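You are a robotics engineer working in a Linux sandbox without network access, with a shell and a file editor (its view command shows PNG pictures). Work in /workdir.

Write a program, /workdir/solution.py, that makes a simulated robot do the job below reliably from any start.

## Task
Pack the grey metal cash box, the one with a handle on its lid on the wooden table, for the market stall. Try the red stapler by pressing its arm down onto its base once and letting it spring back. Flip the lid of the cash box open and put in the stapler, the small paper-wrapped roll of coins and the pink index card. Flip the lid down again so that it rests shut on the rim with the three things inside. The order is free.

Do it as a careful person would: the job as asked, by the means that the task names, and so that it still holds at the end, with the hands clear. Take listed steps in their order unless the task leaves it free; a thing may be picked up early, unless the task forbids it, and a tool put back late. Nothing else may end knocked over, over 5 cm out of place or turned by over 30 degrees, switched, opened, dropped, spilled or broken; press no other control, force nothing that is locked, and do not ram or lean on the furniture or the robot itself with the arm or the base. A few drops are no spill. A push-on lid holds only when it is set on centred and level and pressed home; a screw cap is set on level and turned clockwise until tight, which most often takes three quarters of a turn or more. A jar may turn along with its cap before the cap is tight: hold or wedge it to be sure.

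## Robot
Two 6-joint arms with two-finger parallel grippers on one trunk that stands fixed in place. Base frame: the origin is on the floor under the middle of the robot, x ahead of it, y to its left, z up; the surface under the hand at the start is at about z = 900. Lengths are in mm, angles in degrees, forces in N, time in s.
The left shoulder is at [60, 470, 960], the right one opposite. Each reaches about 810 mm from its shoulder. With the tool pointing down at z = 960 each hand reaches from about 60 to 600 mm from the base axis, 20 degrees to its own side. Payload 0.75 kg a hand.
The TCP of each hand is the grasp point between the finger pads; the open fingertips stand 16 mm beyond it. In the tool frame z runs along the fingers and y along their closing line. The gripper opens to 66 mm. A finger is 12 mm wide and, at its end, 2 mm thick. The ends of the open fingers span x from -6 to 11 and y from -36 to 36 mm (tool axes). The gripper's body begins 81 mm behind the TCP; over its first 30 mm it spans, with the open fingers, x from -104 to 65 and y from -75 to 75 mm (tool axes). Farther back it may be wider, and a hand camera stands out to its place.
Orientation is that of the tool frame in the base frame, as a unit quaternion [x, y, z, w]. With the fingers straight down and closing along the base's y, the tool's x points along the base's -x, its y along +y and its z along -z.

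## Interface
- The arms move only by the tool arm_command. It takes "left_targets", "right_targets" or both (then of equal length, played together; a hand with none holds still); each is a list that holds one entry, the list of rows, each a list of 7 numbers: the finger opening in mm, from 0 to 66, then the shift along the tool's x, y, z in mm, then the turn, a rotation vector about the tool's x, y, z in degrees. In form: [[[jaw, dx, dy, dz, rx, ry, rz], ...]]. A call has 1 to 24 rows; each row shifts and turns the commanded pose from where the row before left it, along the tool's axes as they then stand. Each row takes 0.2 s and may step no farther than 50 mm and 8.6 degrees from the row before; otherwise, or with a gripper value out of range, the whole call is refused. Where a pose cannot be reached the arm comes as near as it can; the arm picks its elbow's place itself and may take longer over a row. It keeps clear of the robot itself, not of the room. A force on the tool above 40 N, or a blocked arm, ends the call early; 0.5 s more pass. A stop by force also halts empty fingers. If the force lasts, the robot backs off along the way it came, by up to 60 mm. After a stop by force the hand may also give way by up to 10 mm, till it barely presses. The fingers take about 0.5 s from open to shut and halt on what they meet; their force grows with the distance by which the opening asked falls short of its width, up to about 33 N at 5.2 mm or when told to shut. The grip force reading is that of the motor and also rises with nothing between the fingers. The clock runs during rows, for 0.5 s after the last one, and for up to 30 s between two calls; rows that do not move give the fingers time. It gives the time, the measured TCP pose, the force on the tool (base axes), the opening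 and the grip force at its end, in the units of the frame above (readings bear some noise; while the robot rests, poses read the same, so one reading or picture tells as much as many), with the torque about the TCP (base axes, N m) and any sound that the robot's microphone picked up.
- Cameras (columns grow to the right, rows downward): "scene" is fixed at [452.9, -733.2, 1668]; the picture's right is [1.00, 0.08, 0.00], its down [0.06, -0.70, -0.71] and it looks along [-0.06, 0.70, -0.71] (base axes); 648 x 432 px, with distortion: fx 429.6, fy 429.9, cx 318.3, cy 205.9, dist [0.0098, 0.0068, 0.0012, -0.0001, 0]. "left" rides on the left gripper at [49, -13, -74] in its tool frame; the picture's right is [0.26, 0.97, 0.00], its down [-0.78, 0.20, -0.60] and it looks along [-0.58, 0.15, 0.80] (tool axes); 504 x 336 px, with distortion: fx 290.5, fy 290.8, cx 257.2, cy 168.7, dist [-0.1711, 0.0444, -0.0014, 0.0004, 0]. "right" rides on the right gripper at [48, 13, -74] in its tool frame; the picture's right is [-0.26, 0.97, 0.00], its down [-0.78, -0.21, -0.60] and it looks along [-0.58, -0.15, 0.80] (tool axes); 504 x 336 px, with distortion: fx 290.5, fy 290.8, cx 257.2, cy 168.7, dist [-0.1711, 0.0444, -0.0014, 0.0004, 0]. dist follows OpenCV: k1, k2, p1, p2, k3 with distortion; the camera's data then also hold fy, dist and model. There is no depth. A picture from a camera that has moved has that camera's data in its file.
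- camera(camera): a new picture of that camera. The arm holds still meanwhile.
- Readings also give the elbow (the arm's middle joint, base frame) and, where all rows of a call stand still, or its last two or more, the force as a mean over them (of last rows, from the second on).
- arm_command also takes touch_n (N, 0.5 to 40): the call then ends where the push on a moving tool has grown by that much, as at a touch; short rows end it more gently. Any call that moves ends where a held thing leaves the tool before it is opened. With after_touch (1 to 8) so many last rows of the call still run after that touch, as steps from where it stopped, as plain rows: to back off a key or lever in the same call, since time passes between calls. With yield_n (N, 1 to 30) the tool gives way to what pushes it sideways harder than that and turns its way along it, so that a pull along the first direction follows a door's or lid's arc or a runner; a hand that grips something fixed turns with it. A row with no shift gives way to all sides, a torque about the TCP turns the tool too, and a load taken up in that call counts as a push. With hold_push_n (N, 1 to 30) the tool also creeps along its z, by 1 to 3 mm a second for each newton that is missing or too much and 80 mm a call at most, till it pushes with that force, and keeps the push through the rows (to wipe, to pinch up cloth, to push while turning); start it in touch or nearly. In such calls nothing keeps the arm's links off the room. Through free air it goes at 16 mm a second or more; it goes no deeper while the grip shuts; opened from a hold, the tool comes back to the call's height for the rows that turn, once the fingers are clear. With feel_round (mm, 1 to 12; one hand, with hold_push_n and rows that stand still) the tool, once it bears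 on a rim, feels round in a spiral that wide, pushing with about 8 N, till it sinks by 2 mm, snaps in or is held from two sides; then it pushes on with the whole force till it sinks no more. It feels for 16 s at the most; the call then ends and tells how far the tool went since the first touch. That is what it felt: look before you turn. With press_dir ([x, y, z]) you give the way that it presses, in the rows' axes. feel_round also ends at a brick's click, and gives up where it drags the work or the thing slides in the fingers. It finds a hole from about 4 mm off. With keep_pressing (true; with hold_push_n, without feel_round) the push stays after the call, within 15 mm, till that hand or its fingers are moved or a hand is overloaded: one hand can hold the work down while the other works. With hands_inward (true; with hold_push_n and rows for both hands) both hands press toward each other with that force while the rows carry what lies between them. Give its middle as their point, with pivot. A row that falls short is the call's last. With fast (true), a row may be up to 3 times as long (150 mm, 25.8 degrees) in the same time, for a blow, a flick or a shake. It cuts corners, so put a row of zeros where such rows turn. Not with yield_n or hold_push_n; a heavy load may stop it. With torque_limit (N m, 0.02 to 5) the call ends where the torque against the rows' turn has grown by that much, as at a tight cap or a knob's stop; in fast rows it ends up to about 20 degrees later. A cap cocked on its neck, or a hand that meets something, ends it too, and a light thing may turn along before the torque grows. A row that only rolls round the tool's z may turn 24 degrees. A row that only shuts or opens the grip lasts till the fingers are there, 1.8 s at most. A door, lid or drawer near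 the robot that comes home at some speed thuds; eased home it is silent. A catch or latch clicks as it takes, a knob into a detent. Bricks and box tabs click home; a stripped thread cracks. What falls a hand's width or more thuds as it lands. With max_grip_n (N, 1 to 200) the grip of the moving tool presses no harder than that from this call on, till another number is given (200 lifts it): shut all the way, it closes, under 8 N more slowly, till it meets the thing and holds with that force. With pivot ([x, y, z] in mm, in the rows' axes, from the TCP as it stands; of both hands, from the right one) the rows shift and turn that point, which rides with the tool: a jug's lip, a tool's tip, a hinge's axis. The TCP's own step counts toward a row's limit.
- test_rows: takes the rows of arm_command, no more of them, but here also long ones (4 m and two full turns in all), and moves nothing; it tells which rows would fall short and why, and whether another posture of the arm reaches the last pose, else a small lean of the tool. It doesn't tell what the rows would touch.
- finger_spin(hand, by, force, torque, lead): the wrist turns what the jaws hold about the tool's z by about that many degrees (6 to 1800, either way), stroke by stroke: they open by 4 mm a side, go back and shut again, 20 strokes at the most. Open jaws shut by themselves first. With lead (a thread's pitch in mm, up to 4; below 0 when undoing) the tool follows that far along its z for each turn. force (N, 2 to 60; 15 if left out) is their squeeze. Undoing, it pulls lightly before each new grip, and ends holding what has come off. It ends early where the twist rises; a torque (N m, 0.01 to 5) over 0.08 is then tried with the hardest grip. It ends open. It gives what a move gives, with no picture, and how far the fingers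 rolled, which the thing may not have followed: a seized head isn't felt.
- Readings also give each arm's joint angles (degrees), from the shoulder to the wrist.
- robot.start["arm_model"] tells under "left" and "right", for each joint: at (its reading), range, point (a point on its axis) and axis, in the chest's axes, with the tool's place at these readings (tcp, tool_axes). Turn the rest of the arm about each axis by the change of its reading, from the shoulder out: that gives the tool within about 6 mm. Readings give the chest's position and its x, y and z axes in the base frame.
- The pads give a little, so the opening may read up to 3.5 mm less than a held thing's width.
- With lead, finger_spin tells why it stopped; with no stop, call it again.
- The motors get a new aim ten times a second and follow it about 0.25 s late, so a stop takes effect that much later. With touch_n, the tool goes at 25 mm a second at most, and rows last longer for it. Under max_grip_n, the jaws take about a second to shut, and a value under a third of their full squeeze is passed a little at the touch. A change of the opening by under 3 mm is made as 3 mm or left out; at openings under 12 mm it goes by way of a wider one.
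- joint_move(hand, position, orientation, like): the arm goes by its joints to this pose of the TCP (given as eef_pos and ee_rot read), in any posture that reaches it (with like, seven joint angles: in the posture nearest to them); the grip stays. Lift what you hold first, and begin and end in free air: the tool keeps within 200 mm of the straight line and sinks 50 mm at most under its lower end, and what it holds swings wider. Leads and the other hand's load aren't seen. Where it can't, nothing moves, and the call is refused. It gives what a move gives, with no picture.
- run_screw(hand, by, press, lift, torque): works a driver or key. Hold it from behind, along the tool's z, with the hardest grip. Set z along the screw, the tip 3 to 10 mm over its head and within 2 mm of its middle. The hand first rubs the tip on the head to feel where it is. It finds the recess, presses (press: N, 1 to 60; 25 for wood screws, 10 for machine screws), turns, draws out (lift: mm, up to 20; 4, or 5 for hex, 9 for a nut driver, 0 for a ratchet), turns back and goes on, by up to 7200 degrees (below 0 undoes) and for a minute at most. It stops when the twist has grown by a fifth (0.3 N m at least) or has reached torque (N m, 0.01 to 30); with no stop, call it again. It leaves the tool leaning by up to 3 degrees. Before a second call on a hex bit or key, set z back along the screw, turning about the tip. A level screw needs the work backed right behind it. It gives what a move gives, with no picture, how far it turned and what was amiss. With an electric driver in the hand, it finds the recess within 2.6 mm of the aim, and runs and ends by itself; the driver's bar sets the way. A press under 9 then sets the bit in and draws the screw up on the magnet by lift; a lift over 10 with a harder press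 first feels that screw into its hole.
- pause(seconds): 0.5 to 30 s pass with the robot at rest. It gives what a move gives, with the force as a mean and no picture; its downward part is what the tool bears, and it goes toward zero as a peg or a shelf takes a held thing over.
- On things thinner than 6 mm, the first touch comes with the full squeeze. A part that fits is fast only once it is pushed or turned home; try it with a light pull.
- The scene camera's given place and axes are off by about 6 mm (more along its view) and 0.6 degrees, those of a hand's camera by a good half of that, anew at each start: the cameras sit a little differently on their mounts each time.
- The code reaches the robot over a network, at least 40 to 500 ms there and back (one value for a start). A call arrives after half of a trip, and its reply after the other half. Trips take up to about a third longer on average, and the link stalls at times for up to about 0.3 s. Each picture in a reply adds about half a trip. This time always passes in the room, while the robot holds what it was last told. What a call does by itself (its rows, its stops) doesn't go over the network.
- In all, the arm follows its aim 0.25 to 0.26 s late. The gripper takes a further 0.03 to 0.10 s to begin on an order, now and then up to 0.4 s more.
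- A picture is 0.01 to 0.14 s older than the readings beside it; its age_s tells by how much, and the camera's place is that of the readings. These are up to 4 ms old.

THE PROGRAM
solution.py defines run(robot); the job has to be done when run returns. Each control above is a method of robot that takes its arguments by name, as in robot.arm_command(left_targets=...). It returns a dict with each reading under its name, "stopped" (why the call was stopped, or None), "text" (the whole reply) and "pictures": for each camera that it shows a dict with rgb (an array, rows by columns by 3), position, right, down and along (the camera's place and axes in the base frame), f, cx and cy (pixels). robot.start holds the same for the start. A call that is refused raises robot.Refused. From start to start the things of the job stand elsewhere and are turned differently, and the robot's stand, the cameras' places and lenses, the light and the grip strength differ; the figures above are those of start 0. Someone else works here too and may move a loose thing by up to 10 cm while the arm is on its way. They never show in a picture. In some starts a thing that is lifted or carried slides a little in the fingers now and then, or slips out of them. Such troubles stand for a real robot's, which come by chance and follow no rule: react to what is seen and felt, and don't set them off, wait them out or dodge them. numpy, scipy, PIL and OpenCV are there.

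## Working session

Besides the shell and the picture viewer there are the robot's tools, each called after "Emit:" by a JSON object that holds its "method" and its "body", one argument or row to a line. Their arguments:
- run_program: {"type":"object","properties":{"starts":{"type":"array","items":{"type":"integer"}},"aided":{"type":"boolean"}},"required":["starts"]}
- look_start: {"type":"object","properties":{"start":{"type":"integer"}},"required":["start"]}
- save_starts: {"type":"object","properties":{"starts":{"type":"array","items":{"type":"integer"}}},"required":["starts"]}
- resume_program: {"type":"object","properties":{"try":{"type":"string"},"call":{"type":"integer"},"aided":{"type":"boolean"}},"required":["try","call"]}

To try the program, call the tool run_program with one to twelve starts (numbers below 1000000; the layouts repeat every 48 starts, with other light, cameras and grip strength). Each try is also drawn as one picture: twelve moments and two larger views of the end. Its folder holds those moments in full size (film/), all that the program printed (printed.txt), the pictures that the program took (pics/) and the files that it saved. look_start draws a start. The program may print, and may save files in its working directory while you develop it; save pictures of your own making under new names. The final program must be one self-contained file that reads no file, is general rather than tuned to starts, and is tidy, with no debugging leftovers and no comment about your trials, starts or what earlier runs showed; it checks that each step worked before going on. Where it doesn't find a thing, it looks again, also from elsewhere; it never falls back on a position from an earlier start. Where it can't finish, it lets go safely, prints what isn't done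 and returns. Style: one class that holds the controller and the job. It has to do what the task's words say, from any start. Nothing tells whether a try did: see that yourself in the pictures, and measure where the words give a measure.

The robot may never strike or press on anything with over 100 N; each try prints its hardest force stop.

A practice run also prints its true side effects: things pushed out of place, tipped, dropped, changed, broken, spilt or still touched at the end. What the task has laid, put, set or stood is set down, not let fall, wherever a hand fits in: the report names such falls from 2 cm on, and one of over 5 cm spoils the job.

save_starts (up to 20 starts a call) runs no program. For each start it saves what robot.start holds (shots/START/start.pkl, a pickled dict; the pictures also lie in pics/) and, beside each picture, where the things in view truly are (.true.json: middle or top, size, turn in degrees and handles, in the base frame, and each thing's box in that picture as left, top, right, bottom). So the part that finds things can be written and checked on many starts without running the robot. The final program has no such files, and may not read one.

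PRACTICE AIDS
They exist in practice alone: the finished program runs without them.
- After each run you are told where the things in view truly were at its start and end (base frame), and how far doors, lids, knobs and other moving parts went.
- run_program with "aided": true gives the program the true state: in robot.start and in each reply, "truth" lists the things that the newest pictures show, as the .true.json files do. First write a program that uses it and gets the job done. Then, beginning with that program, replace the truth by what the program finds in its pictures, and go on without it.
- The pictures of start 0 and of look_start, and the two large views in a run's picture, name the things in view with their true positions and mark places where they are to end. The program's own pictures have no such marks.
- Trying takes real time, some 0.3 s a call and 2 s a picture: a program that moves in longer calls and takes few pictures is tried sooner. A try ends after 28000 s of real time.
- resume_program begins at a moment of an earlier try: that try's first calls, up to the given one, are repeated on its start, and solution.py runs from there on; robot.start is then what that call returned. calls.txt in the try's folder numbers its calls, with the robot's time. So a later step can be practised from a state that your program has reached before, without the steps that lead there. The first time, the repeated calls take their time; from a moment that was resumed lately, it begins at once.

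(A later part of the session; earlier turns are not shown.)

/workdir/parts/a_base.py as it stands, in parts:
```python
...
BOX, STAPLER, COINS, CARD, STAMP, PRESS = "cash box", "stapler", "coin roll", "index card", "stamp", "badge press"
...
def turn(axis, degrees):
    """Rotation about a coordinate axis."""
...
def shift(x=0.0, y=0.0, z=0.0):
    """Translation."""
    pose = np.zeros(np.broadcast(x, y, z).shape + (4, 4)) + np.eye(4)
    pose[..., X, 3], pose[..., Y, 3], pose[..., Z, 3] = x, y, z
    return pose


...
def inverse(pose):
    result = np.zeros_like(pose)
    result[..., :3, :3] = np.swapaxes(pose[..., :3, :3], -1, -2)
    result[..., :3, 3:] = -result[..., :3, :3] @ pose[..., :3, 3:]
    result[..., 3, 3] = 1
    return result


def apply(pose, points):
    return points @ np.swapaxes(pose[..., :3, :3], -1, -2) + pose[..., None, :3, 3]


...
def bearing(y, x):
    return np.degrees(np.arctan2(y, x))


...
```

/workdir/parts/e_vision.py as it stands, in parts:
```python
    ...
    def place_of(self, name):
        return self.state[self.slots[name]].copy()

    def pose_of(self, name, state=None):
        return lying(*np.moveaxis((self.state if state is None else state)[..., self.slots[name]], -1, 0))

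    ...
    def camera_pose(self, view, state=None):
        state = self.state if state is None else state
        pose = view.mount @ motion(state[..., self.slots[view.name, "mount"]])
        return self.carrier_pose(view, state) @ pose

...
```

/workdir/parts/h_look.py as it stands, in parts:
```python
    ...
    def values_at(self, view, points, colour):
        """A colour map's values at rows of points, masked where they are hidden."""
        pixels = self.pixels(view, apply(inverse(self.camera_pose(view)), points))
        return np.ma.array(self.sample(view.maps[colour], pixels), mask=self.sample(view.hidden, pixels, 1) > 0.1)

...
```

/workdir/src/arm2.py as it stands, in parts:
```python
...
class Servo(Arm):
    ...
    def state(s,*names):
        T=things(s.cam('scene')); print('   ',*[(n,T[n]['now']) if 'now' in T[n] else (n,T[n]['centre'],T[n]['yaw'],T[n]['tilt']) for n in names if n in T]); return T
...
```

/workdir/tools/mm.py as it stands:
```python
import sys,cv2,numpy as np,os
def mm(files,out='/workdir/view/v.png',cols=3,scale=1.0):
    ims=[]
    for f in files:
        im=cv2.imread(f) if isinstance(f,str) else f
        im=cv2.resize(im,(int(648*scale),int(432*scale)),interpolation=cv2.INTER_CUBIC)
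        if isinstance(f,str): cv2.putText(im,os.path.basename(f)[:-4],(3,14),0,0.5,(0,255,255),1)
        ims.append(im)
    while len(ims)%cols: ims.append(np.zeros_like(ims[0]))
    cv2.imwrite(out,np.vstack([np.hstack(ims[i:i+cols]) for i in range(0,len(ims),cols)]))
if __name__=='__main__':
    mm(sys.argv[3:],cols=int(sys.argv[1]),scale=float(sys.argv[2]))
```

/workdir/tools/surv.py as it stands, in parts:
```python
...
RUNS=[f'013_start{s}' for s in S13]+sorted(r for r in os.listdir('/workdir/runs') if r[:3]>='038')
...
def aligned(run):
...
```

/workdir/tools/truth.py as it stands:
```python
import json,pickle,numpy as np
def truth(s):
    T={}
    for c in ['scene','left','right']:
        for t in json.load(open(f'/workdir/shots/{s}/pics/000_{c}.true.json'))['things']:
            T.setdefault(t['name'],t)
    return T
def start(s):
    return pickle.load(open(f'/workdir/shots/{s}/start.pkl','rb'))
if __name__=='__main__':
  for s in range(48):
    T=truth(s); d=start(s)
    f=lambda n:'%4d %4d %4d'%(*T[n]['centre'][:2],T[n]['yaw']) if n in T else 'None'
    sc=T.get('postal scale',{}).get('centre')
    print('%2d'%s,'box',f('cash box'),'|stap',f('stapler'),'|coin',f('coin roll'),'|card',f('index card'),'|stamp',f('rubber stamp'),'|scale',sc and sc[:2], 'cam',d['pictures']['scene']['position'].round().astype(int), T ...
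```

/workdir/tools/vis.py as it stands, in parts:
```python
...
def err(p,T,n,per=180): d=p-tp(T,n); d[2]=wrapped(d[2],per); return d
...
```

```bash
cd /workdir && cat parts/k_lid.py parts/l_job.py
```

```text
    # ------------------------------------------------------------ box and lid
    # The lid's catch may hold more than the box weighs, so the lid is flicked up by its lip,
    # against the box's inertia. A box whose lip is out of reach is turned for the time being.

    def clear_of_tray(self, x, y, yaw):
        """The pose of the box at a place, moved aside as far as turning it there takes."""
        extent = 125 * abs(np.sin(np.radians(yaw))) + 84 * abs(np.cos(np.radians(yaw)))
        return lying(x, np.minimum(y, self.tray_side - extent - CIRCLE - 3), yaw)

    def turning_poses(self, goal, shares):
        """Poses of the box as it turns toward a place. It does so at the end of its way that is nearer."""
        start = self.place_of(BOX)
        x, y, _ = start if start[X] < goal[X] else goal
        spin = wrapped(goal[2] - start[2])
        return self.clear_of_tray(x, y, start[2] + shares * spin) if abs(spin) > 4 else lying(x, y, start[2] + 0 * shares)

    @staticmethod
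    def handle_poses(boxes, backs, along, pitch, roll, flip):
        """Tool poses at the handle, for poses of the box and distances of the fingertips from the lid."""
        along, pitch, roll, flip = columns(along, pitch, roll, flip)
        height = LID_TOP + 5 * abs(np.sin(np.radians(pitch)))
        return boxes @ shift(along, 0, height) @ downward(pitch, roll, flip) @ tips(np.array(backs))

    def plan_slide(self, goal, without):
        turning = self.turning_poses(goal, np.linspace(0, 1, 5))
        boxes = np.array([self.pose_of(BOX)] * 2 + list(turning) + [lying(*goal)] * 2)
        blocks = self.blocks(0, [BOX, *without])
        things = [block for block in blocks if block[0] in (STAPLER, COINS, STAMP)]

        def recipe(arm, along, pitch, roll, flip):
            poses = self.handle_poses(boxes, [30] + [0] * 7 + [30], along, pitch, roll, flip)
            room = self.thing_slack(BOX, turning, things, CIRCLE - 4)
            slacks = self.slacks(arm, poses, 26, blocks) + [np.full(len(along), room)]
            return slacks, (along / 30) ** 2 + (pitch / 80) ** 2 + (roll / 14) ** 2

        return self.plans(recipe, [(-18, 18), (-62, 62), (-20, 20), (0, 1)])

    def slide_box(self, goal):
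        """Bring the shut box to a place by its handle. The pinch can turn it only while it slides, so it circles."""
        plan = self.clear_way(partial(self.plan_slide, goal), "the cash box cannot be turned")
        arm = plan.arm
        poses = self.prepare(arm, BOX, lambda: self.handle_poses(self.pose_of(BOX), [28, 0], *plan.values))
        self.set_jaw(arm, 26)
        self.sink(arm, poses[1], 11, 3)
        self.grip(arm, "handle", (5, 12))
        grasp = inverse(self.pose_of(BOX)) @ self.tool(arm)
        spin = wrapped(goal[2] - self.place_of(BOX)[2])
        count = int(abs(spin) / 1.4) + 1
        rows = np.arange(count + 9)
        radius = CIRCLE * np.clip(np.minimum(rows, rows[-1] - rows) / 3, 0, 1)
        angle = np.radians(60 * rows) * np.sign(spin)
        circles = shift(radius * np.cos(angle), radius * np.sin(angle), 3)
        way = circles @ self.turning_poses(goal, np.minimum(rows / count, 1)) @ grasp
        end = shift(z=3) @ lying(goal[X], goal[Y], goal[2] if abs(spin) > 4 else goal[2] - spin) @ grasp
        try:
            if abs(spin) > 4:
                self.glide(arm, way[0], 10, False)
                self.drive(arm, self.joints_for(arm, way), False)
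            self.glide(arm, end, 10, False)
            self.glide(arm, shift(*(end - self.tool(arm))[:2, 3]) @ end, free=False)
        finally:
            self.believe(BOX, place_in(self.tool(arm) @ inverse(grasp)), 12)
        self.set_jaw(arm, 26)
        self.back_off(arm)
        self.find(arm, BOX)

    @staticmethod
    def rim_poses(box, marks, along, azimuth, dip, high_azimuth, high_dip, flip):
        """Tool poses with the lower fingertip at marks: a lid angle, a radius and a height over the lid's rim."""
        along, azimuth, dip, high_azimuth, high_dip, flip = columns(along, azimuth, dip, high_azimuth, high_dip, flip)
        angle, radius, height = np.transpose(marks)
        share = np.clip((angle - 10) / 60, 0, 1)
        point = hinged(angle) @ shift(along, HINGE_Y + radius, HINGE_Z + height) @ turn(X, -angle)
        leaning = sidelong(azimuth + share * (high_azimuth - azimuth) - 90, dip + share * (high_dip - dip), flip)
        return box @ point @ leaning @ tips(0, (2 * np.round(flip) - 1) * OPEN / 2)

    def lid_slacks(self, arm, box, poses, angles, without):
        """Slacks of tool poses at the box, with its lid at as many angles. The fingers may touch both."""
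        slacks = self.slacks(arm, poses, OPEN, self.blocks(0, [BOX, *without]), touch={"table": 40, "tray": 12})
        balls = self.hand_balls(OPEN)
        balls = balls[TIP - balls[:, Z] > 60]
        for part, middle, half in ((box, 27, (125, 84, 27)), (box @ hinged(angles), 67, (125, 87, 15))):
            room = self.distances(apply(inverse(part) @ poses, balls[:, :3]), shift(z=middle), half) - balls[:, 3]
            slacks.append((room.min((-2, -1)) - 3) / 10)
        return slacks

    def flick_poses(self, box, azimuth, *values):
        poses = self.rim_poses(box, FLICK_MARKS, np.where(azimuth < 0, 21, -21), azimuth, *values)
        return np.concatenate([poses, poses[..., -1:, :, :] @ shift(z=-BACK_OFF)], -3)

    def flick_recipe(self, box, without, arm, azimuth, dip, high_azimuth, *values):
        angles = np.r_[np.array(FLICK_MARKS)[:, 0].clip(0, 90), LID_OPEN]
        poses = self.flick_poses(box, azimuth, dip, high_azimuth, *values)
        dislike = (azimuth / 35) ** 2 + ((dip - 15) / 20) ** 2 + (high_azimuth / 90) ** 2
        return self.lid_slacks(arm, box, poses, angles, without), dislike

    def plan_flick(self, without):
        return self.plans(partial(self.flick_recipe, self.pose_of(BOX), without), FLICK)

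    def plan_stand(self, leeway):
        """Plans for a place of the box, within some leeway, where an arm can both open and shut it."""
        place, loose = self.place_of(BOX), self.loose()
        blocks = [block for block in self.blocks(0) if block[0] in (STAMP, PRESS)]

        def recipe(arm, x, y, yaw, *values):
            box = (self.clear_of_tray if leeway else lying)(x, y, yaw)[:, None]
            opening, dislike = self.flick_recipe(box, loose, arm, *values[:5])
            shutting, more = self.pull_recipe(box, loose, arm, *values[5:])
            inside = apply(box[:, 0], self.things[BOX].parts[0])[..., X].min(-1) - self.edge
            turning = self.clear_of_tray(x[:, None], y[:, None], np.linspace(place[2], yaw, 4).T)
            room = [self.thing_slack(BOX, turning, blocks, CIRCLE), inside / AMPLE] if leeway else []
            change = np.square((np.c_[x, y, yaw] - place) / [110, 90, 70]).sum(1)
            return opening + shutting + room, dislike + more + change

        bounds = place[:, None] + leeway * np.array([(-150, 30), (-80, 60), (-85, 85)])
        return self.plans(recipe, bounds.tolist() + FLICK + PULL)

    def make_room(self):
        """Move what would be in the way or out of reach later, and the box if its lid cannot well be worked."""
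        stand, swept, cost = self.place_of(BOX), [], self.least_cost(self.plan_stand(0))
        plans = self.plan_stand(1) if cost > 2.8 else []
        if moving := self.least_cost(plans) < cost - 2:
            stand = place_in(self.clear_of_tray(*self.best(plans).values[:3]))
            swept += self.easiest(partial(self.plan_slide, stand), "the cash box cannot be turned").swept
        with self.supposing(stand):
            swept += self.easiest(self.plan_flick, "the lid is out of reach").swept
            unfit = [name for name in self.loose() if name in self.in_the_way(swept) or not self.plan_packing(name)]
        for name in unfit:
            self.set_aside(name, swept, stand)
        if moving:
            self.slide_box(stand)

    def seam_shows(self, view):
        """Whether the line under the shut lid runs where it should, as far as a picture takes it in."""
        _, colour, _, pixels, normals = self.seam_samples(view, inverse(self.camera_pose(view)) @ self.pose_of(BOX))
        return len(pixels) < 4 or self.find_edges(view, BOX, colour, pixels, normals, np.full(len(pixels), 14.0))[1].mean() > 0.3

    def flick(self, arm, rest):
        """One quick stroke up and back to a resting pose. Its first row takes up the shoulder's friction."""
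        axes = self.pose_of(BOX)[:3, :3]
        offset = axes.T @ (rest - self.tool_at(arm, arm.goal))[:3, 3]
        marks = [(0, 0, 15), (0, -4, 15 + self.stroke), offset, offset]
        self.send(arm, [shift(*axes @ mark) @ arm.command for mark in marks], fast=True)
        arm.goal = self.true_joints(arm)
        if np.linalg.norm((arm.command - arm.measured)[:3, 3]) > 45:
            self.anchor(arm)
        self.believe(BOX, place_in(self.pose_of(BOX) @ shift(y=-6)), 4)

    def open_lid(self):
        self.make_room()
        plan = self.clear_way(self.plan_flick, "the lid is out of reach")
        arm = plan.arm

        def poses():
            return self.flick_poses(self.pose_of(BOX), *plan.values)

        self.prepare(arm, BOX, poses)
        self.glide(arm, poses()[1])
        self.settle(arm)
        self.glide(arm, poses()[2], 4, False)
        if not self.seam_shows(self.picture(arm.name)):
            raise Setback("the lid's lip is not where it was")
        self.heard = ""
        self.flick(arm, poses()[4])
        if "click" not in self.heard:
            self.lid = LID_OPEN
            self.glide(arm, poses()[5:-1], 14, False)
            self.glide(arm, poses()[-1], free=False)
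            self.inspect(arm)
        if not self.lid:
            self.stroke = np.clip(self.stroke + (-18 if "click" in self.heard else 30), 70, 149)
            raise Setback("the lid fell shut again" if "click" in self.heard else "the lid did not come up")

    def pull_poses(self, box, along, azimuth, dip, top_azimuth, top_dip, flip):
        """Tool poses that pinch the open lid's front wall, pull it over and lower it on the lower finger."""
        angles = PULL_ANGLES
        wide, azimuths, dips, flips = columns(along, top_azimuth, top_dip, flip)
        point = hinged(angles) @ shift(wide, HINGE_Y + 172, HINGE_Z + 14) @ turn(X, 0.65 * (angles - LID_OPEN) - angles)
        pulls = box @ point @ sidelong(azimuths - 90, dips, flips) @ tips(np.array([BACK_OFF, 0, 0, 0]))
        lowering = self.rim_poses(box, LOWERING_MARKS, along, azimuth, dip, top_azimuth, 12, flip)
        return np.concatenate([pulls, lowering], -3)

    def pull_recipe(self, box, without, arm, along, azimuth, dip, top_azimuth, top_dip, flip):
        angles = np.r_[PULL_ANGLES, np.array(LOWERING_MARKS)[:, 0]]
        poses = self.pull_poses(box, along, azimuth, dip, top_azimuth, top_dip, flip)
        dislike = np.square([azimuth / 70, top_azimuth / 60, (top_dip - 15) / 40, (along + azimuth / 3) / 20]).sum(0)
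        return self.lid_slacks(arm, box, poses, angles, without), dislike

    def shut_lid(self):
        plans = self.plans(partial(self.pull_recipe, self.pose_of(BOX), ()), PULL)
        plan = self.best(plans, "the open lid is out of reach")
        arm = plan.arm
        poses = self.prepare(arm, BOX, lambda: self.pull_poses(self.pose_of(BOX), *plan.values))
        self.set_jaw(arm, 44)
        self.glide(arm, poses[1] @ shift(z=-25))
        self.settle(arm)
        self.glide(arm, poses[1], 8)
        self.grip(arm, "lid", (2, 20))
        self.lid, self.heard = 0.0, ""
        self.glide(arm, poses[2:4], 12, False)
        arm.jaw = OPEN
        self.glide(arm, poses[4], 5, False)
        self.glide(arm, poses[5:-3], 14)
        self.glide(arm, poses[-3], 6)
        self.glide(arm, poses[-2], 7, False)
        self.glide(arm, poses[-1], free=False)
        self.latched = "click" in self.heard
        self.inspect(arm)
        if self.lid:
            raise Setback("the lid is still open")

    def press_home(self):
        """Press the lid down where its catch was not heard to take."""
        def poses(x, *leaning):
            return self.pose_of(BOX) @ shift(*columns(x), 50, [LID_TOP + 30, LID_TOP]) @ aimed(*columns(*leaning)) @ tips()

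        def recipe(arm, x, azimuth, tilt, roll):
            return self.slacks(arm, poses(x, azimuth, tilt, roll), 0, self.blocks(0), touch={"lid": 30}), (tilt / 45) ** 2

        plan = self.best(self.plans(recipe, [(-90, 90), (-180, 180), (0, 55), (-200, 200)]), "the lid is out of reach")
        over, on = self.prepare(plan.arm, BOX, partial(poses, *plan.values))
        self.set_jaw(plan.arm, 0)
        self.sink(plan.arm, on, 26, 14)
        self.latched = (self.tool(plan.arm) - on)[Z, 3] < 6
        self.glide(plan.arm, over, free=False)
        if not self.latched:
            raise Setback("the lid does not rest on the rim")

    def box_is_home(self):
        x, y, yaw = self.place_of(BOX) - self.box_home
        return np.hypot(x, y) < 18 and abs(wrapped(yaw)) < 10

    # -------------------------------------------------------------------- job

    def steps_left(self):
        """What is still to do, in order: a description and the method that does it."""
        steps = [] if self.pressed else [("try the stapler", self.try_stapler)]
        if not self.lid and len(self.packed) < len(PACKED):
            steps.append(("open the lid", self.open_lid))
        steps += [(f"put the {name} in", partial(self.pack, name)) for name in PACKED if name not in self.packed]
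        if self.lid:
            steps.append(("shut the lid", self.shut_lid))
        elif not self.latched:
            steps.append(("press the lid home", self.press_home))
        if not self.box_is_home():
            steps.append(("put the cash box back in its place", partial(self.slide_box, self.box_home)))
        return steps

    def pack(self, name):
        if not self.lid:
            raise Setback("the lid is shut")
        if not self.things[name].found:
            self.rediscover(name)
        if not self.lies_in_box(name):
            self.pack_card() if name == CARD else self.pack_thing(name)
        if not self.observe(self.inspect(), name):
            self.rediscover(name)
        if not self.lies_in_box(name):
            raise Setback(f"the {name} does not lie in the box")
        self.packed[name] = shift(z=BOX_FLOOR) @ inverse(self.pose_of(BOX)) @ self.pose_of(name)
        self.things[name].found = False

    def lies_in_box(self, name):
        middle = (inverse(self.pose_of(BOX)) @ self.pose_of(name))[:2, 3]
        return (abs(middle) < [112, 71]).all()

    def put_back(self, arm):
        self.put(arm, self.plan_laying_back(arm) if arm.load == CARD else arm.taken)

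    def lower_load(self, arm):
        tool = self.tool(arm)
        self.sink(arm, shift(z=(arm.taken - tool)[Z, 3]) @ tool, 8)

    def recover(self):
        """Get the hands empty and clear after a setback, and see how the box stands."""
        for arm in self.arms.values():
            arm.bias[:] = 0
            for unload in (self.put_back, self.lower_load):
                if arm.load and self.holds(arm):
                    self.attempt(partial(unload, arm))
            if arm.load:
                self.let_go(arm)
            if abs(arm.read - arm.home).max() > 8:
                self.set_jaw(arm, max(arm.jaw, min(arm.width + 16, OPEN)))
                self.back_off(arm)
        if self.things[BOX].found and self.edge:
            self.inspect()

    def attempt(self, action):
        """Tells what went wrong with an action, if anything."""
        try:
            action()
        except (Setback, self.robot.Refused) as setback:
            return str(setback)
        return None

    def park(self):
        for arm in self.arms.values():
            self.travel(arm, arm.home)

    def work(self):
        for arm in self.arms.values():
            self.anchor(arm)
        if all(self.attempt(self.survey) for _ in range(3)):
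            self.attempt(self.park)
            print("Nothing is done: the cash box or the table's edge was not found.")
            return
        tries = Counter()
        while steps := [step for step in self.steps_left() if tries[step[0]] < MOST_TRIES]:
            description, action = steps[0]
            tries[description] += 1
            if reason := self.attempt(action):
                print(f"Could not yet {description}: {reason}.")
                self.attempt(self.recover)
        if self.attempt(self.park):
            self.attempt(self.recover)
        for description, _ in self.steps_left():
            print(f"Not done: {description}.")


def run(robot):
    CashBoxPacker(robot).work()
```

```bash
cd /workdir && cat tools/surv.py tools/t_dir.py tools/t_front.py tools/replay.py tools/sub.py; ls; ls tries | tail -40
```

```text
"""survey views of all logged runs, aligned (cached as pictures + state)"""
from vis import *
import os
RUNS=[f'013_start{s}' for s in S13]+sorted(r for r in os.listdir('/workdir/runs') if r[:3]>='038')
def survey_views(run):
    log=pickle.load(open(f'/workdir/runs/{run}/log.pkl','rb')); p=CashBoxPacker(SimpleNamespace(start=log[0][2])); views=[]; old=run[:3]=='013'
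    for name,k,r in log[1:]:
        if name=='camera': views.append(p.make_view(k['camera'],r['pictures'][k['camera']]))
        else: p.note(r)
        if len(views)==6+old: break
    if old: del views[3]
    return p,views,truth(int(run[9:])%48)
def aligned(run):
    p,views,T=survey_views(run); f=f'/tmp/al_{run}.pkl'
    if os.path.exists(f):
        p.state,p.covariance=pickle.load(open(f,'rb'))
        for n in (CARD,STAPLER,COINS,BOX): p.things[n].found=True
        for v in views: v.hidden=p.hidden_by_arms(v)
        return p,views,T
    for a in p.arms.values(): p.fit_fingers(a,views)
    for n in (CARD,STAPLER,COINS,BOX): p.locate(n,views)
    p.refine(views,p.thing_samples); pickle.dump((p.state,p.covariance),open(f,'wb'))
    return p,views,T
if __name__=='__main__':
    for run in RUNS[int(sys.argv[1])::2]:
        p,views,T=aligned(run); print(run,fmt(err(p.place_of(STAPLER),T,STAPLER,360)))
from surv import *
def iou(p,v):
    pose=inverse(p.camera_pose(v))@p.pose_of(STAPLER); o=p.outline_of(v,pose,p.things[STAPLER].parts[0],2)
    if o is None: return 0,0
    m=np.zeros(v.hidden.shape,np.float32); cv2.fillPoly(m,[np.round(o[1]*16).astype(np.int32)],1.0,shift=4)
    return (m*(v.maps['red']-.5)*(1-v.hidden)).sum()
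for run in RUNS[int(sys.argv[1])::2]:
    p,views,T=aligned(run); wrong=abs(err(p.place_of(STAPLER),T,STAPLER,360)[2])>90
    st,cov=p.state.copy(),p.covariance.copy(); pl=p.place_of(STAPLER); A=[];B=[];C=[]
    cap=p.things[STAPLER].parts[0]; p0=p.things[STAPLER].probes
    for flip in ((180,0) if wrong else (0,180)):
        p.state,p.covariance=st.copy(),cov.copy()
        def joint(pr):
            p.things[STAPLER].probes=pr
            return sum(p.match_grid(STAPLER,v,pl+[0,0,flip],(12,12),1,np.arange(-3,4,1.5))[1] for v in views).max()
        A.append(joint(p0)); B.append(joint(np.c_[cap*[.98,.9,1],np.ones(len(cap))]))
        p.things[STAPLER].probes=p0
        p.believe(STAPLER,pl+[0,0,flip],5); p.refine(views,p.thing_samples); C.append(np.array([iou(p,v) for v in views]))
    print(run,'%.2f %.2f %.3f'%(A[0]-A[1],B[0]-B[1],((C[0]-C[1])/(abs(C[0])+abs(C[1])+50)).sum()))
from surv import *
def strip(p,v):
    box,cam=p.pose_of(BOX),p.camera_pose(v); eye=(inverse(box)@cam)[:3,3]; out=[]
    for side in (1,-1):
        d=eye-[0,side*86,54]; d[0]=0; el=bearing(d[2],d[1]*side); dist=np.linalg.norm(eye-[0,side*86,54]); d/=np.linalg.norm(d); up=np.array([0,-d[2],d[1]])*side
        if el>92: continue
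        pts=np.array([0,side*86,54])+np.arange(-125,126.)[None,:,None]*[1,0,0]+np.arange(20,-41.,-1)[:,None,None]*up
        px=p.pixels(v,apply(inverse(cam)@box,pts)); im=p.sample(v.rgb,px); hid=p.sample(v.hidden,px,1)>.1
        if hid.mean()<.6: out.append((side,el,dist,im,hid))
    return out
if __name__=='__main__':
    ims=[]
    for run in RUNS[16:28]:
        p,views,T=aligned(run)
        if abs(err(p.place_of(BOX),T,BOX,360)[2])>90: p.state[p.slots[BOX][2]]+=180
        for i,v in enumerate(views):
            for side,el,dist,im,hid in strip(p,v):
                im=(im[...,::-1]*1.5).clip(0,255).astype(np.uint8); im[hid]//=3; im=np.ascontiguousarray(im)
                cv2.putText(im,'%s.%d %s e%d d%d'%(run[9:],i,'F' if side>0 else 'B',el,dist),(2,58),0,0.35,(0,255,255),1); ims.append(im)
    while len(ims)%5: ims.append(0*ims[0])
    cv2.imwrite('/workdir/view/v.png',cv2.resize(np.vstack([np.hstack(ims[i:i+5]) for i in range(0,len(ims),5)]),None,fx=1.25,fy=1.25))
"""Replays a run's own program on its logged replies. moments(run) gives, per observe call, a snapshot before it."""
from rv import *
import copy,types
class Done(Exception): pass
class Replay:
    class Refused(Exception): pass
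    def __init__(s,log): s.log=log; s.i=0; s.start=log[0][2]; s.truth={t['name']:t for t in s.start.get('truth',[])}
    def __getattr__(s,name):
        def call(**k):
            s.i+=1
            if s.i>=len(s.log) or s.log[s.i][0]!=name: raise Done(s.i)
            r=s.log[s.i][2]; s.truth.update({t['name']:t for t in r.get('truth',[])}); return r
        return call
def moments(run):
    f=f'/workdir/runs/{run}/moments.pkl'
    if os.path.exists(f): return pickle.load(open(f,'rb'))
    log=pickle.load(open(f'/workdir/runs/{run}/log.pkl','rb')); ns={}; exec(open(f'/workdir/runs/{run}/solution.py').read(),ns)
    robot=Replay(log); p=ns['CashBoxPacker'](robot); ob=p.observe; out=[]
    def observe(view,wanted=None):
        out.append(snapshot(p,view,wanted,robot.i,log[robot.i][2]['pictures'][view.name],robot.truth)); return ob(view,wanted)
    p.observe=observe
    try: p.work()
    except Done as e: print(run,'replay ended at',e,'of',len(log))
    pickle.dump(out,open(f,'wb')); return out
def snapshot(p,view,wanted,call,picture,truth):
    keep={k:copy.deepcopy(v) for k,v in vars(p).items() if k in('state','covariance','slots','wood','packed','lid','edge','left_end','right_end','tray_side','box_home')}
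    return dict(keep=keep,found={n:t.found for n,t in p.things.items()},arms={n:{k:copy.deepcopy(v) for k,v in vars(a).items() if k!='sight'} for n,a in p.arms.items()},name=view.name,wanted=wanted,call=call,picture=picture,truth=copy.deepcopy(truth))
def revive(m):
    p=CashBoxPacker(SimpleNamespace(start=START)); vars(p).update(copy.deepcopy(m['keep']))
    for n,f in m['found'].items(): p.things[n].found=f
    for n,a in m['arms'].items(): vars(p.arms[n]).update(a)
    return p,p.make_view(m['name'],m['picture'])
START=start(0)
def at(run,call,k=0): return [m for m in moments(run) if m['call']==call][k]
if __name__=='__main__':
    for run in sys.argv[1:]: print(run,len(moments(run)))
def sub(f,*pairs):
    s=open('/workdir/parts/'+f).read()
    for a,b in zip(pairs[::2],pairs[1::2]):
        assert s.count(a)==1,(f,a,s.count(a)); s=s.replace(a,b)
    open('/workdir/parts/'+f,'w').write(s)
__pycache__
exp
parts
pics
runs
shots
solution.py
src
start0
tools
viewls: cannot access 'tries': No such file or directory
```

```bash
cd /workdir && ls runs | tail -26 | tr '\n' ' '; for r in runs/039*; do echo $r $(grep -c thud $r/trace.txt); grep -n "try_stapler" -A 12 $r/trace.txt | grep "see\|arm" | cut -c1-150 | head -7; done 2>&1 | head -70; cat tools/calls.py; cat tools/vis.py | head -40
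```

```text
030_start22 031_start9 032_start9 033_start504 034_start504 035_start504 036_start11 036_start43 037_start11 037_start43 038_start11 038_start15 038_start43 038_start7 039_start0 039_start12 039_start15 039_start17 039_start22 039_start25 039_start3 039_start36 039_start39 039_start43 039_start44 039_start9 runs/039_start0 1
18-19   see l stapler True  stap[-1.   4.6  0.9] cash[1.2 5.3 0.3] lid 0.0
20-21   see l stapler True  stap[-2.5  6.   0.7] cash[0.8 5.9 0.3] lid 0.0
23-24 glide l [330  14 971] e [-1 -1  3] F [ 2 -5 13] el70 w 14.0  arm0.7  
24-25 glide l [329  14 965] e [-1 -2  4] F [ 3 -6 18] el71 w 14.0  arm3.5  
25-26 glide l [328  15 961] e [-2 -1  6] F [ 2 -6 20] el72 w 14.4  arm5.8  
26-27 glide l [328  14 958] e [-2 -1  9] F [ 1 -4 22] el73 w 14.4  stap[383,-23,916,-33,0] arm7.1  
runs/039_start12 0
51-43   see l stapler True  cash[  -2.6    1.7 -179.7] stap[-6.1  1.2  0.1] lid 0.0
53-48   see l stapler True  cash[  -2.8    1.9 -179.9] stap[ 24.3 -81.4 -55.7] lid 0.0
61-51   see l cash box True  cash[  -3.3   -0.5 -179.7] lid 0.0
66-54   see r stapler True  cash[ -2.4   1.  179.8] stap[-1.9  0.8 -0.9] lid 0.0
74-57   see r cash box True  cash[  -3.1    3.6 -179.9] lid 0.0
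79-60   see l stapler True  cash[  -3.3    3.  -179.8] stap[-6.4  1.8  0.2] lid 0.0
81-65   see l stapler True  cash[  -3.     2.5 -179.9] stap[ 21.8 -81.5 -55.5] lid 0.0
runs/039_start15 1
21-20   see l stapler True  cash[0.5 0.1 0.4] stap[-2.9 -3.9  1.1] lid 0.0
23-25   see l stapler True  cash[ 0.4 -0.2  0.2] stap[-3.3 -2.8  0.7] lid 0.0
26-29 glide l [447  80 972] e [1 0 3] F [ 3 -5 11] el66 w 14.4  arm0.5  
27-30 glide l [448  81 967] e [2 1 5] F [ 6 -6 15] el67 w 14.6  arm3.2  
28-31 glide l [449  81 963] e [3 1 8] F [ 5 -4 16] el67 w 14.6  arm5.1  
29-32 glide l [450  81 960] e [ 3  1 11] F [ 6 -6 20] el68 w 15.1  arm6.4  
runs/039_start17 1
18-18   see l stapler True  cash[-4.  -2.7 -0.6] stap[-3.7 -2.1 -0.7] lid 0.0
20-22   see l stapler True  cash[-3.8 -2.6 -0.5] stap[-3.6 -2.3 -0.8] lid 0.0
23-25 glide l [404 258 972] e [0 0 2] F [ 4 -1 12] el93 w 13.8  arm0.6  
24-26 glide l [403 258 968] e [-1  0  6] F [ 0  1 18] el94 w 13.8  arm3.1  
25-27 glide l [402 258 964] e [-1  0  8] F [-3  1 20] el94 w 13.8  arm4.8  
26-28 glide l [402 259 961] e [-2  0 11] F [-7  4 23] el95 w 14.1  arm6.6  
runs/039_start22 1
17-16   see r stapler True  cash[-3.3 -1.9 -0.3] stap[-3.8 -2.8  0.4] lid 0.0
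19-18   see r stapler True  cash[-3.7 -2.1 -0.4] stap[-3.9 -3.   0.4] lid 0.0
22-22 glide r [ 346 -104  971] e [0 0 1] F [ 5  7 13] el76 w 14.3  arm0.7  
23-23 glide r [ 345 -103  967] e [-1  1  5] F [ 5  8 15] el77 w 14.3  arm3.1  
24-24 glide r [ 345 -102  963] e [-1  2  7] F [ 7  9 18] el77 w 14.3  arm5.2  
25-25 glide r [ 345 -102  960] e [-1  3 10] F [ 4  8 20] el78 w 14.3  arm6.9  
26-26 glide r [ 345 -102  957] e [-1  3 13] F [ 5  9 24] el79 w 14.5  arm8.2  
runs/039_start25 1
18-18   see l stapler True  cash[ 1.  -0.8 -0.1] stap[-0.8 -0.5  0.5] lid 0.0
20-22   see l stapler True  cash[ 0.6 -1.2 -0. ] stap[-2.8  0.6 -0.4] lid 0.0
23-28 glide l [445  38 973] e [-1 -1  5] F [-1 -2 17] el65 w 14.2  arm2.7  
24-29 glide l [445  38 968] e [-1 -1  8] F [-1 -2 19] el66 w 14.2  stap[509,28,916,-5,0] arm5.0  
25-30 glide l [445  37 966] e [-1 -1 12] F [-8  8 15] el67 w 14.2  arm6.0  
26-31 glide l [445  37 963] e [-1 -2 15] F [-2 -1 21] el67 w 14.2  stap[510,28,916,-5,0] arm7.3  
runs/039_start3 0
18-18   see l stapler True  cash[0.7 2.9 0.5] stap[-0.6  1.8  1. ] lid 0.0
20-22   see l stapler True  cash[0.7 2.9 0.5] stap[-70.2  38.4 -50. ] lid 0.0
28-25   see l cash box True  cash[-0.3  3.4  0.1] lid 0.0
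32-27   see l stapler True  cash[-0.1  3.3  0. ] stap[-1.1  1.4  0.5] lid 0.0
41-31   see r cash box True  cash[-1.8  2.6  0.2] lid 0.0
46-35   see l stapler True  cash[-1.8  2.2  0.1] stap[-1.8  1.4  0.7] lid 0.0
48-40   see l stapler True  cash[-1.8  2.3  0.1] stap[-71.4  38.5 -51. ] lid 0.0
runs/039_start36 0
18-18   see l stapler True  stap[   4.9   -2.7 -178.5] cash[-2.8  2.2  0.3] lid 0.0
20-21   see l stapler True  stap[   6.5   -3.4 -178.2] cash[-3.1  2.4  0.4] lid 0.0
26-27 glide l [344 185 961] e [ 1  1 11] F [ 0  0 28] el96 w 14.0  arm1.2  
30:30 << SETBACK try_stapler the stapler's arm did not go down onto its base
37-35   see l cash box True  cash[-0.1 -3.1  0.1] lid 0.0
41-37   see l stapler True  stap[   7.3   -5.4 -177.7] cash[-0.7 -2.8  0.6] lid 0.0
43-41   see l stapler True  stap[   8.1   -5.8 -178.1] cash[-0.8 -2.6  0.9] lid 0.0
runs/039_start39 1
18-19   see l stapler True  stap[-0.8 -1.8  0.8] cash[ 0.  -0.9  0.7] lid 0.0
20-21   see l stapler True  stap[-78.9  28.  -54.4] cash[ 0.1 -1.1  1. ] lid 0.0
28-24   see l cash box True  cash[ 0.6 -1.8  0.7] lid 0.0
32-26   see l stapler True  stap[-2.3 -3.3  0.5] cash[-1.2 -1.6  0.8] lid 0.0
40-29   see l cash box True  cash[-1.2 -2.   0.6] lid 0.0
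44-31   see l stapler True  stap[-0.8 -2.7  0.9] cash[-1.  -2.3  0.7] lid 0.0
46-36   see l stapler True  stap[-1.3 -2.7  0.6] cash[-1.  -2.3  0.7] lid 0.0
runs/039_start43 0
24-21   see l stapler True  stap[-5.1 -2.3  0.5] cash[-3.7 -2.3  0.2] lid 0.0
"""calls.py cols scale run:call ... -> view/v.png of the pictures taken at these calls"""
import sys,pickle,cv2,numpy as np
from mm import mm
ims=[]; logs={}
for a in sys.argv[3:]:
    run,calls=a.split(':'); log=logs.get(run) or pickle.load(open(f'/workdir/runs/{run}/log.pkl','rb')); logs={run:log}
    for c in map(int,calls.split(',')):
        name,k,r=log[c]; im=np.ascontiguousarray(np.asarray(r['pictures'][k['camera']]['rgb'],np.uint8)[...,::-1]); cv2.putText(im,f'{run[9:]}:{c}',(3,14),0,0.5,(0,255,255),1); ims.append(im)
mm(ims,cols=int(sys.argv[1]),scale=float(sys.argv[2]))
import sys,pickle,time,glob; sys.path[:0]=['/workdir/tools']
from truth import *
from mm import mm
exec(''.join(open(f).read() for f in sorted(glob.glob('/workdir/parts/*.py'))))
np.set_printoptions(precision=1,suppress=True,linewidth=220)
NAMES={BOX:'cash box',STAPLER:'stapler',COINS:'coin roll',CARD:'index card',STAMP:'rubber stamp'}
def tp(T,n):
    if n==PRESS: return tp(T,STAMP)*[1,1,0]+[355,70,0]
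    t=T[NAMES[n]]; return np.array([*t['centre'][:2],t['yaw']+180.])
def err(p,T,n,per=180): d=p-tp(T,n); d[2]=wrapped(d[2],per); return d
def draw(v,view,mask=False):
    im=view.rgb[...,::-1].copy()
    if mask: im[...,0]+=60*view.hidden
    im=im.clip(0,255).astype(np.uint8)
    for o,c,pts,px,n in v.thing_samples(view)+(v.finger_samples(view) if view.name!='scene' and view.jaw>60 else []):
        for u in px: cv2.circle(im,tuple(np.round(u*16).astype(int).tolist()),12,(0,255,0),-1,cv2.LINE_AA,4)
    for n in(COINS,STAMP):
        if v.things[n].found:
            for u in v.pixels(view,apply(inverse(v.camera_pose(view))@v.pose_of(n),v.things[n].parts[0])): cv2.circle(im,tuple(np.round(u*16).astype(int).tolist()),12,(255,255,0),-1,cv2.LINE_AA,4)
    return im
def load(run):
    log=pickle.load(open(f'/workdir/runs/{run}/log.pkl','rb')); p=CashBoxPacker(SimpleNamespace(start=log[0][2])); views=[]
    for name,k,r in log[1:]:
        if name=='camera': views.append(p.make_view(k['camera'],r['pictures'][k['camera']]))
        else: p.note(r)
    return p,views
S13=[0,7,39,12,36,38,25,18,44,22,17,35]
def edge_of(s): T=truth(s); return T['rubber stamp']['centre'][0]-60
def fmt(e): return '%5.1f %5.1f %5.1f'%tuple(e)
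```

```bash
cd /workdir && grep -B1 -A2 thud runs/039*/trace.txt | cut -c6-170; cd tools && python3 calls.py 3 1.0 039_start36:18,20,41 039_start0:19,21 039_start22:16 039_start15:20 039_start17:18 039_start25:18 2>&1 | tail -3
```

```text
039_start0/trace.txt-28 glide l [328  14 956] e [-2 -2 13] F [ 1 -4 24] el73 w 14.4  arm8.2  
039_start0/trace.txt:29 glide l [328  14 954] e [-2 -2 17] F [-1 -2 27] el74 w 14.4  stap[383,-24,916,-32,0] arm9.0 thud 
039_start0/trace.txt-30 glide l [328  13 954] e [-2 -2 23] F [-6  8 27] el75 w 14.4  stap[384,-24,916,-32,0]  
039_start0/trace.txt-31 glide l [ 330   15 1011] e [0 0 6] F [-3  8 -9] el64 w 13.7  arm-0.0  

039_start15/trace.txt-34 glide l [450  81 957] e [ 4  1 20] F [ 2 -2 23] el70 w 15.0  arm8.1  
039_start15/trace.txt:35 glide l [451  81 955] e [ 4  1 24] F [ 4 -3 30] el70 w 15.5  arm9.0 thud 
039_start15/trace.txt-36 glide l [451  81 955] e [ 5  1 30] F [ 2 -2 34] el71 w 15.9   
039_start15/trace.txt-37 glide l [ 445   82 1010] e [-1  2  5] F [-4  5 -9] el60 w 14.2  arm-0.0  

039_start17/trace.txt-29 glide l [401 259 957] e [-2  1 13] F [-7  4 25] el96 w 14.1  arm8.5  
039_start17/trace.txt:30 glide l [401 259 956] e [-2  1 18] F [-5  3 37] el96 w 13.8  arm9.0 thud 
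039_start17/trace.txt-31 glide l [402 259 962] e [0 0 0] F [-6  4  9] el96 w 14.1  arm5.9  stopped in row 3 (left hand): the force on the tool passed i
039_start17/trace.txt-32 glide l [ 402  257 1011] e [-1 -1  5] F [-3  1 -8] el88 w 14.1  arm-0.0  

039_start22/trace.txt-26 glide r [ 345 -102  957] e [-1  3 13] F [ 5  9 24] el79 w 14.5  arm8.2  
039_start22/trace.txt:27 glide r [ 344 -101  955] e [-1  4 17] F [ 6  9 28] el79 w 14.6  arm9.0 thud 
039_start22/trace.txt-28 glide r [ 345 -101  955] e [-1  4 23] F [ 6  8 36] el80 w 15.5   
039_start22/trace.txt-29 glide r [ 346 -105 1010] e [0 0 4] F [-2 -3 -8] el70 w 14.3  arm-0.0  

039_start25/trace.txt-32 glide l [445  36 960] e [-1 -2 19] F [-7  5 24] el68 w 14.6  stap[510,28,916,-4,0] arm8.5  
039_start25/trace.txt:33 glide l [445  36 959] e [ 0 -3 23] F [-3 -1 30] el68 w 14.6  stap[511,27,916,-4,0] arm9.0 thud 
039_start25/trace.txt-34 glide l [446  35 959] e [ 0 -3 29] F [-2 -2 34] el69 w 14.8  stap[512,27,916,-4,0]  
039_start25/trace.txt-35 glide l [447  35 959] e [ 1 -4 35] F [-2 -3 39] el69 w 14.8  stap[513,26,916,-4,0]  

039_start39/trace.txt-43 glide l [426 219 959] e [-3  0  9] F [-2 -3 23] el84 w 13.9  arm7.0  
039_start39/trace.txt:44 glide l [425 219 956] e [-4  0 12] F [-5  0 25] el85 w 14.1  arm8.6 thud 
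039_start39/trace.txt-45 glide l [425 218 955] e [-3  0 17] F [-6  0 33] el85 w 14.7  arm9.0  
039_start39/trace.txt-46 glide l [426 218 962] e [0 0 0] F [-6  5  6] el85 w 14.1  stap[486,223,916,2,0] arm5.1  stopped in row 3 (left hand): the force on the tool 

039_start44/trace.txt-31 glide l [461 174 957] e [-2  4 13] F [ 3 -1 24] el74 w 13.7  stap[492,131,916,-51,0] arm8.2  
039_start44/trace.txt:32 glide l [461 174 955] e [-2  3 17] F [ 2  0 30] el74 w 13.7  arm9.0 thud 
039_start44/trace.txt-33 glide l [461 173 955] e [-1  3 23] F [ 3  0 36] el75 w 13.7  stap[493,131,916,-51,0]  
039_start44/trace.txt-34 glide l [ 462  170 1016] e [ 0  0 10] F [-11   8 -10] el63 w 13.7  stap[493,130,916,-51,0] arm-0.0  

039_start9/trace.txt-57 glide l [411  96 957] e [ 1  1 13] F [ 3 -4 23] el73 w 13.9  stap[444,48,916,-51,0] arm7.6  
039_start9/trace.txt:58 glide l [411  95 955] e [ 1  1 16] F [ 0 -1 26] el74 w 13.9  arm8.9 thud 
039_start9/trace.txt-59 glide l [411  95 954] e [ 1  1 22] F [ 4 -2 33] el75 w 13.9  stap[445,47,916,-51,0] arm9.0  
039_start9/trace.txt-60 glide l [ 410   96 1015] e [0 2 9] F [-2  2 -7] el65 w 13.9  stap[444,48,916,-52,0] arm-0.0  
    name,k,r=log[c]; im=np.ascontiguousarray(np.asarray(r['pictures'][k['camera']]['rgb'],np.uint8)[...,::-1]); cv2.putText(im,f'{run[9:]}:{c}',(3,14),0,0.5,(0,255,255),1); ims.append(im)
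                                                                      ~^^^^^^^^^^
KeyError: 'camera'
```

```bash
cd /workdir/tools && python3 calls.py 3 1.0 039_start36:18,21,37 039_start0:19,21 039_start22:16 039_start15:20 039_start17:18 039_start25:18 2>&1 | tail -3
```

```text
(no output)
```

View /workdir/view/v.png

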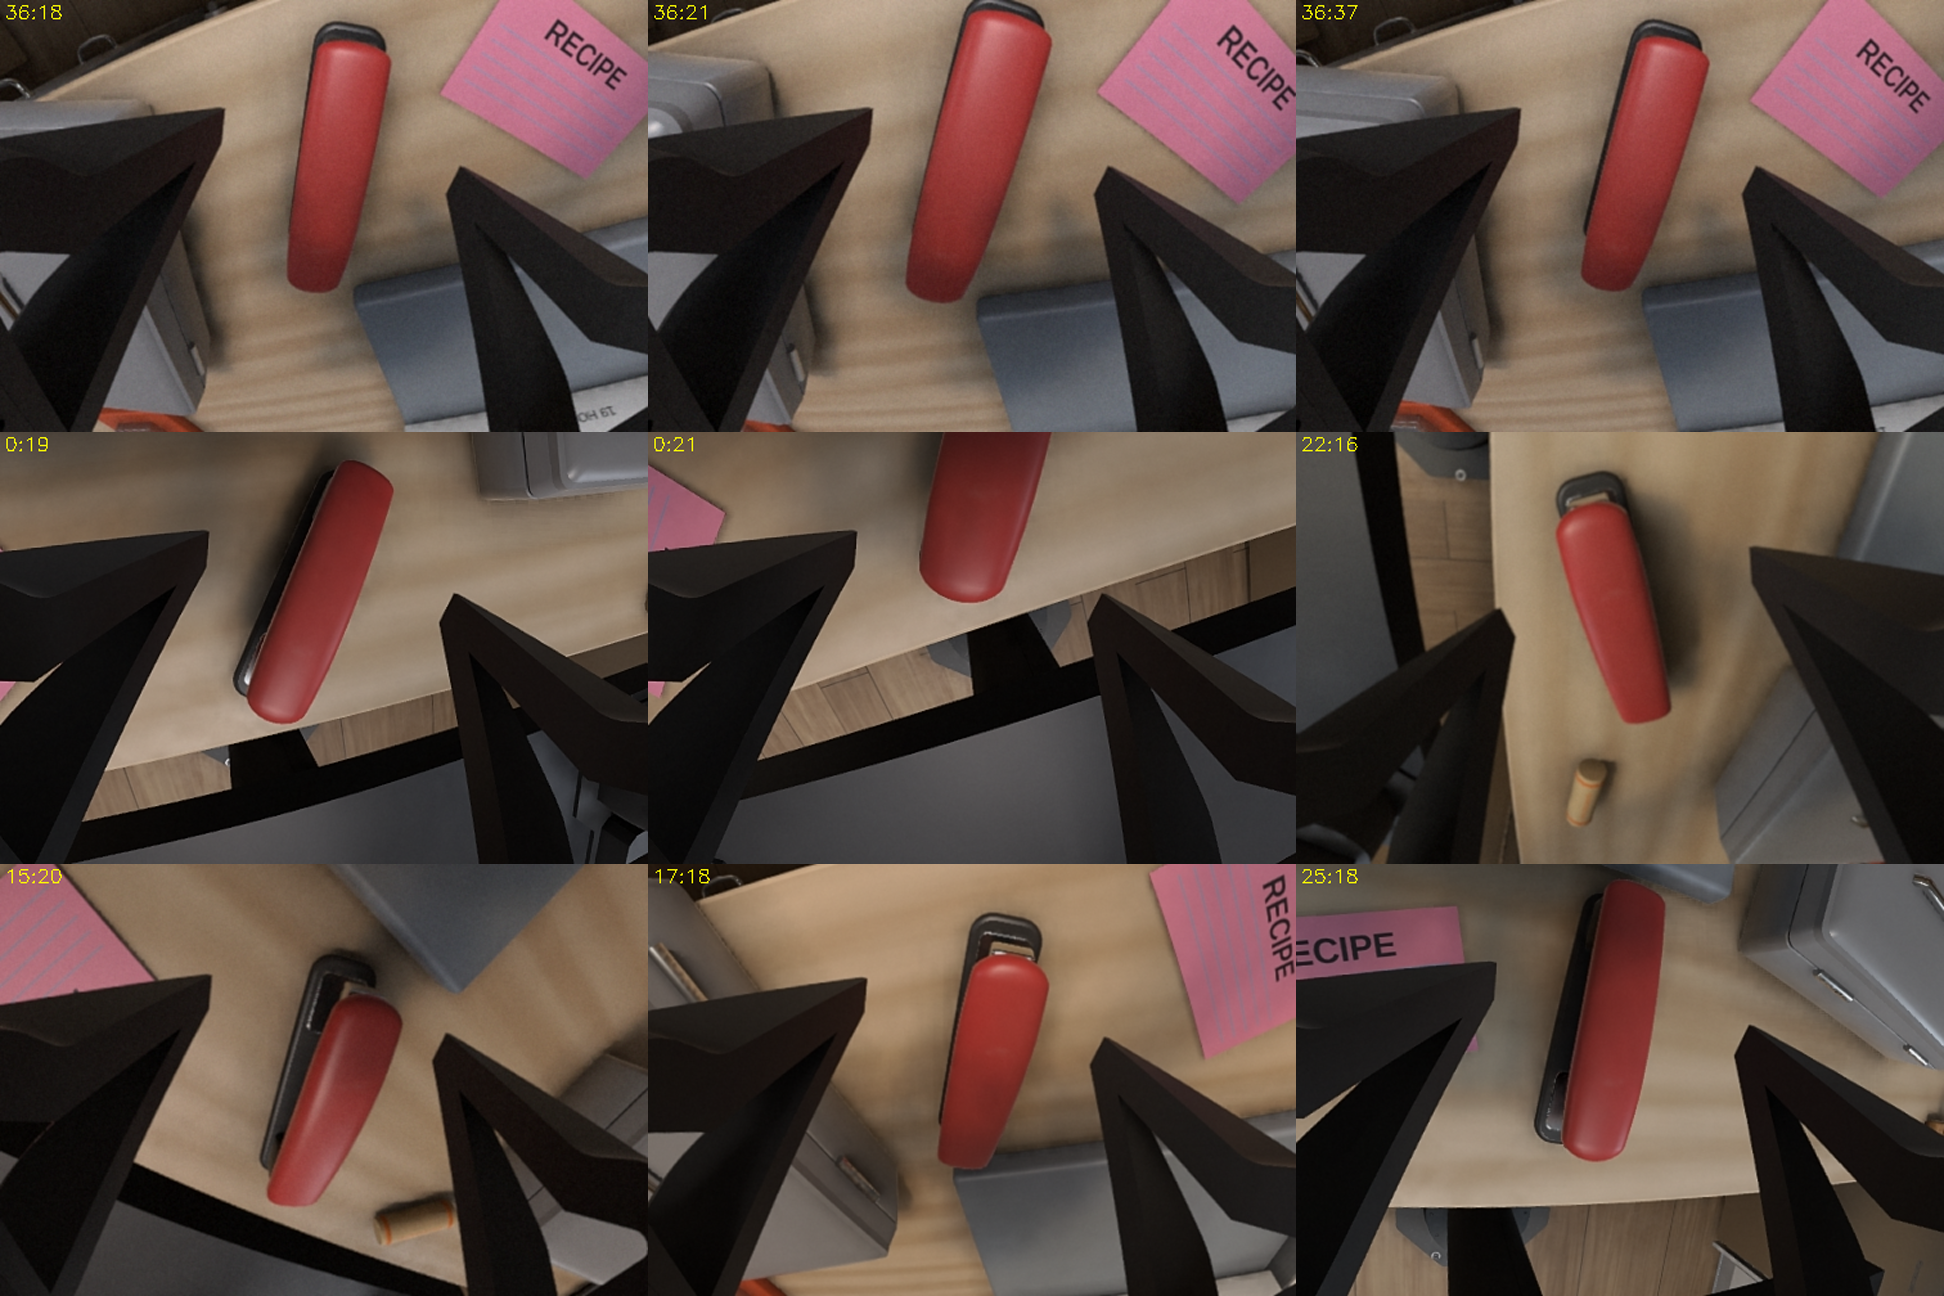

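```bash
cd /workdir/tools && cat > t_front2.py <<'E'
from surv import *
def votes(p,v):
    box,cam=p.pose_of(BOX),p.camera_pose(v); eye=(inverse(box)@cam)[:3,3]; out=[]
    xs=np.arange(-106,107.,2)
    for side in (1,-1):
        el=bearing(eye[Z]-54,side*eye[Y]-86); dist=np.linalg.norm(eye-[0,side*86,54])
        if el>95: continue
        frame=box@turn(Z,90-90*side)@shift(0,86,55)@turn(X,el)
        pts=apply(frame,np.stack(np.broadcast_arrays(xs,0,np.arange(-7,8.)[:,None]),-1))
        light=p.values_at(v,pts,'light')
        if light.count()<0.3*light.size: continue
        light=light-light.mean(0)
        dev=abs(light-np.ma.median(light,1)[:,None]).mean(0)
        out.append((side,el,dist,dev.filled(np.nan)))
    return out
if __name__=='__main__':
    D=[]
    for run in RUNS:
        p,views,T=aligned(run)
        if abs(err(p.place_of(BOX),T,BOX,360)[2])>90: p.state[p.slots[BOX][2]]+=180
        for i,v in enumerate(views): D+=[(run,i,*o) for o in votes(p,v)]
    pickle.dump(D,open('/tmp/front.pkl','wb'))
    np.set_printoptions(precision=0)
    for s in (1,-1): print(s,(1000*np.nanmedian([d[5] for d in D if d[2]==s],0)).astype(int))
E
OMP_NUM_THREADS=1 python3 t_front2.py
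```

```text
1 [21 20 22 21 19 17 17 19 18 19 19 18 20 18 18 17 17 17 16 15 16 16 15 16 15 15 15 14 15 15 15 16 17 20 24 34 55 61 62 62 62 65 69 75 79 79 80 79 85 84 88 84 84 85 80 83 84 83 82 84 98 95 87 84 99 93 82 72 73 66 56 37 25
 21 18 17 14 13 14 14 13 13 13 13 13 13 14 13 13 13 12 13 13 15 16 17 18 18 16 17 18 19 20 21 22 23 23]
-1 [20 23 23 22 22 26 26 34 50 63 69 73 81 79 81 76 74 70 72 70 71 75 71 75 68 66 64 56 48 45 30 32 24 19 19 18 16 15 15 14 15 14 15 14 14 13 13 14 15 15 14 15 16 16 17 14 15 15 15 15 15 15 15 17 17 15 16 18 16 17 16 16 18
 17 22 26 29 35 47 67 75 72 73 78 79 76 76 77 79 78 79 76 88 86 83 84 73 62 50 46 40 37 26 21 19 20 23]
```

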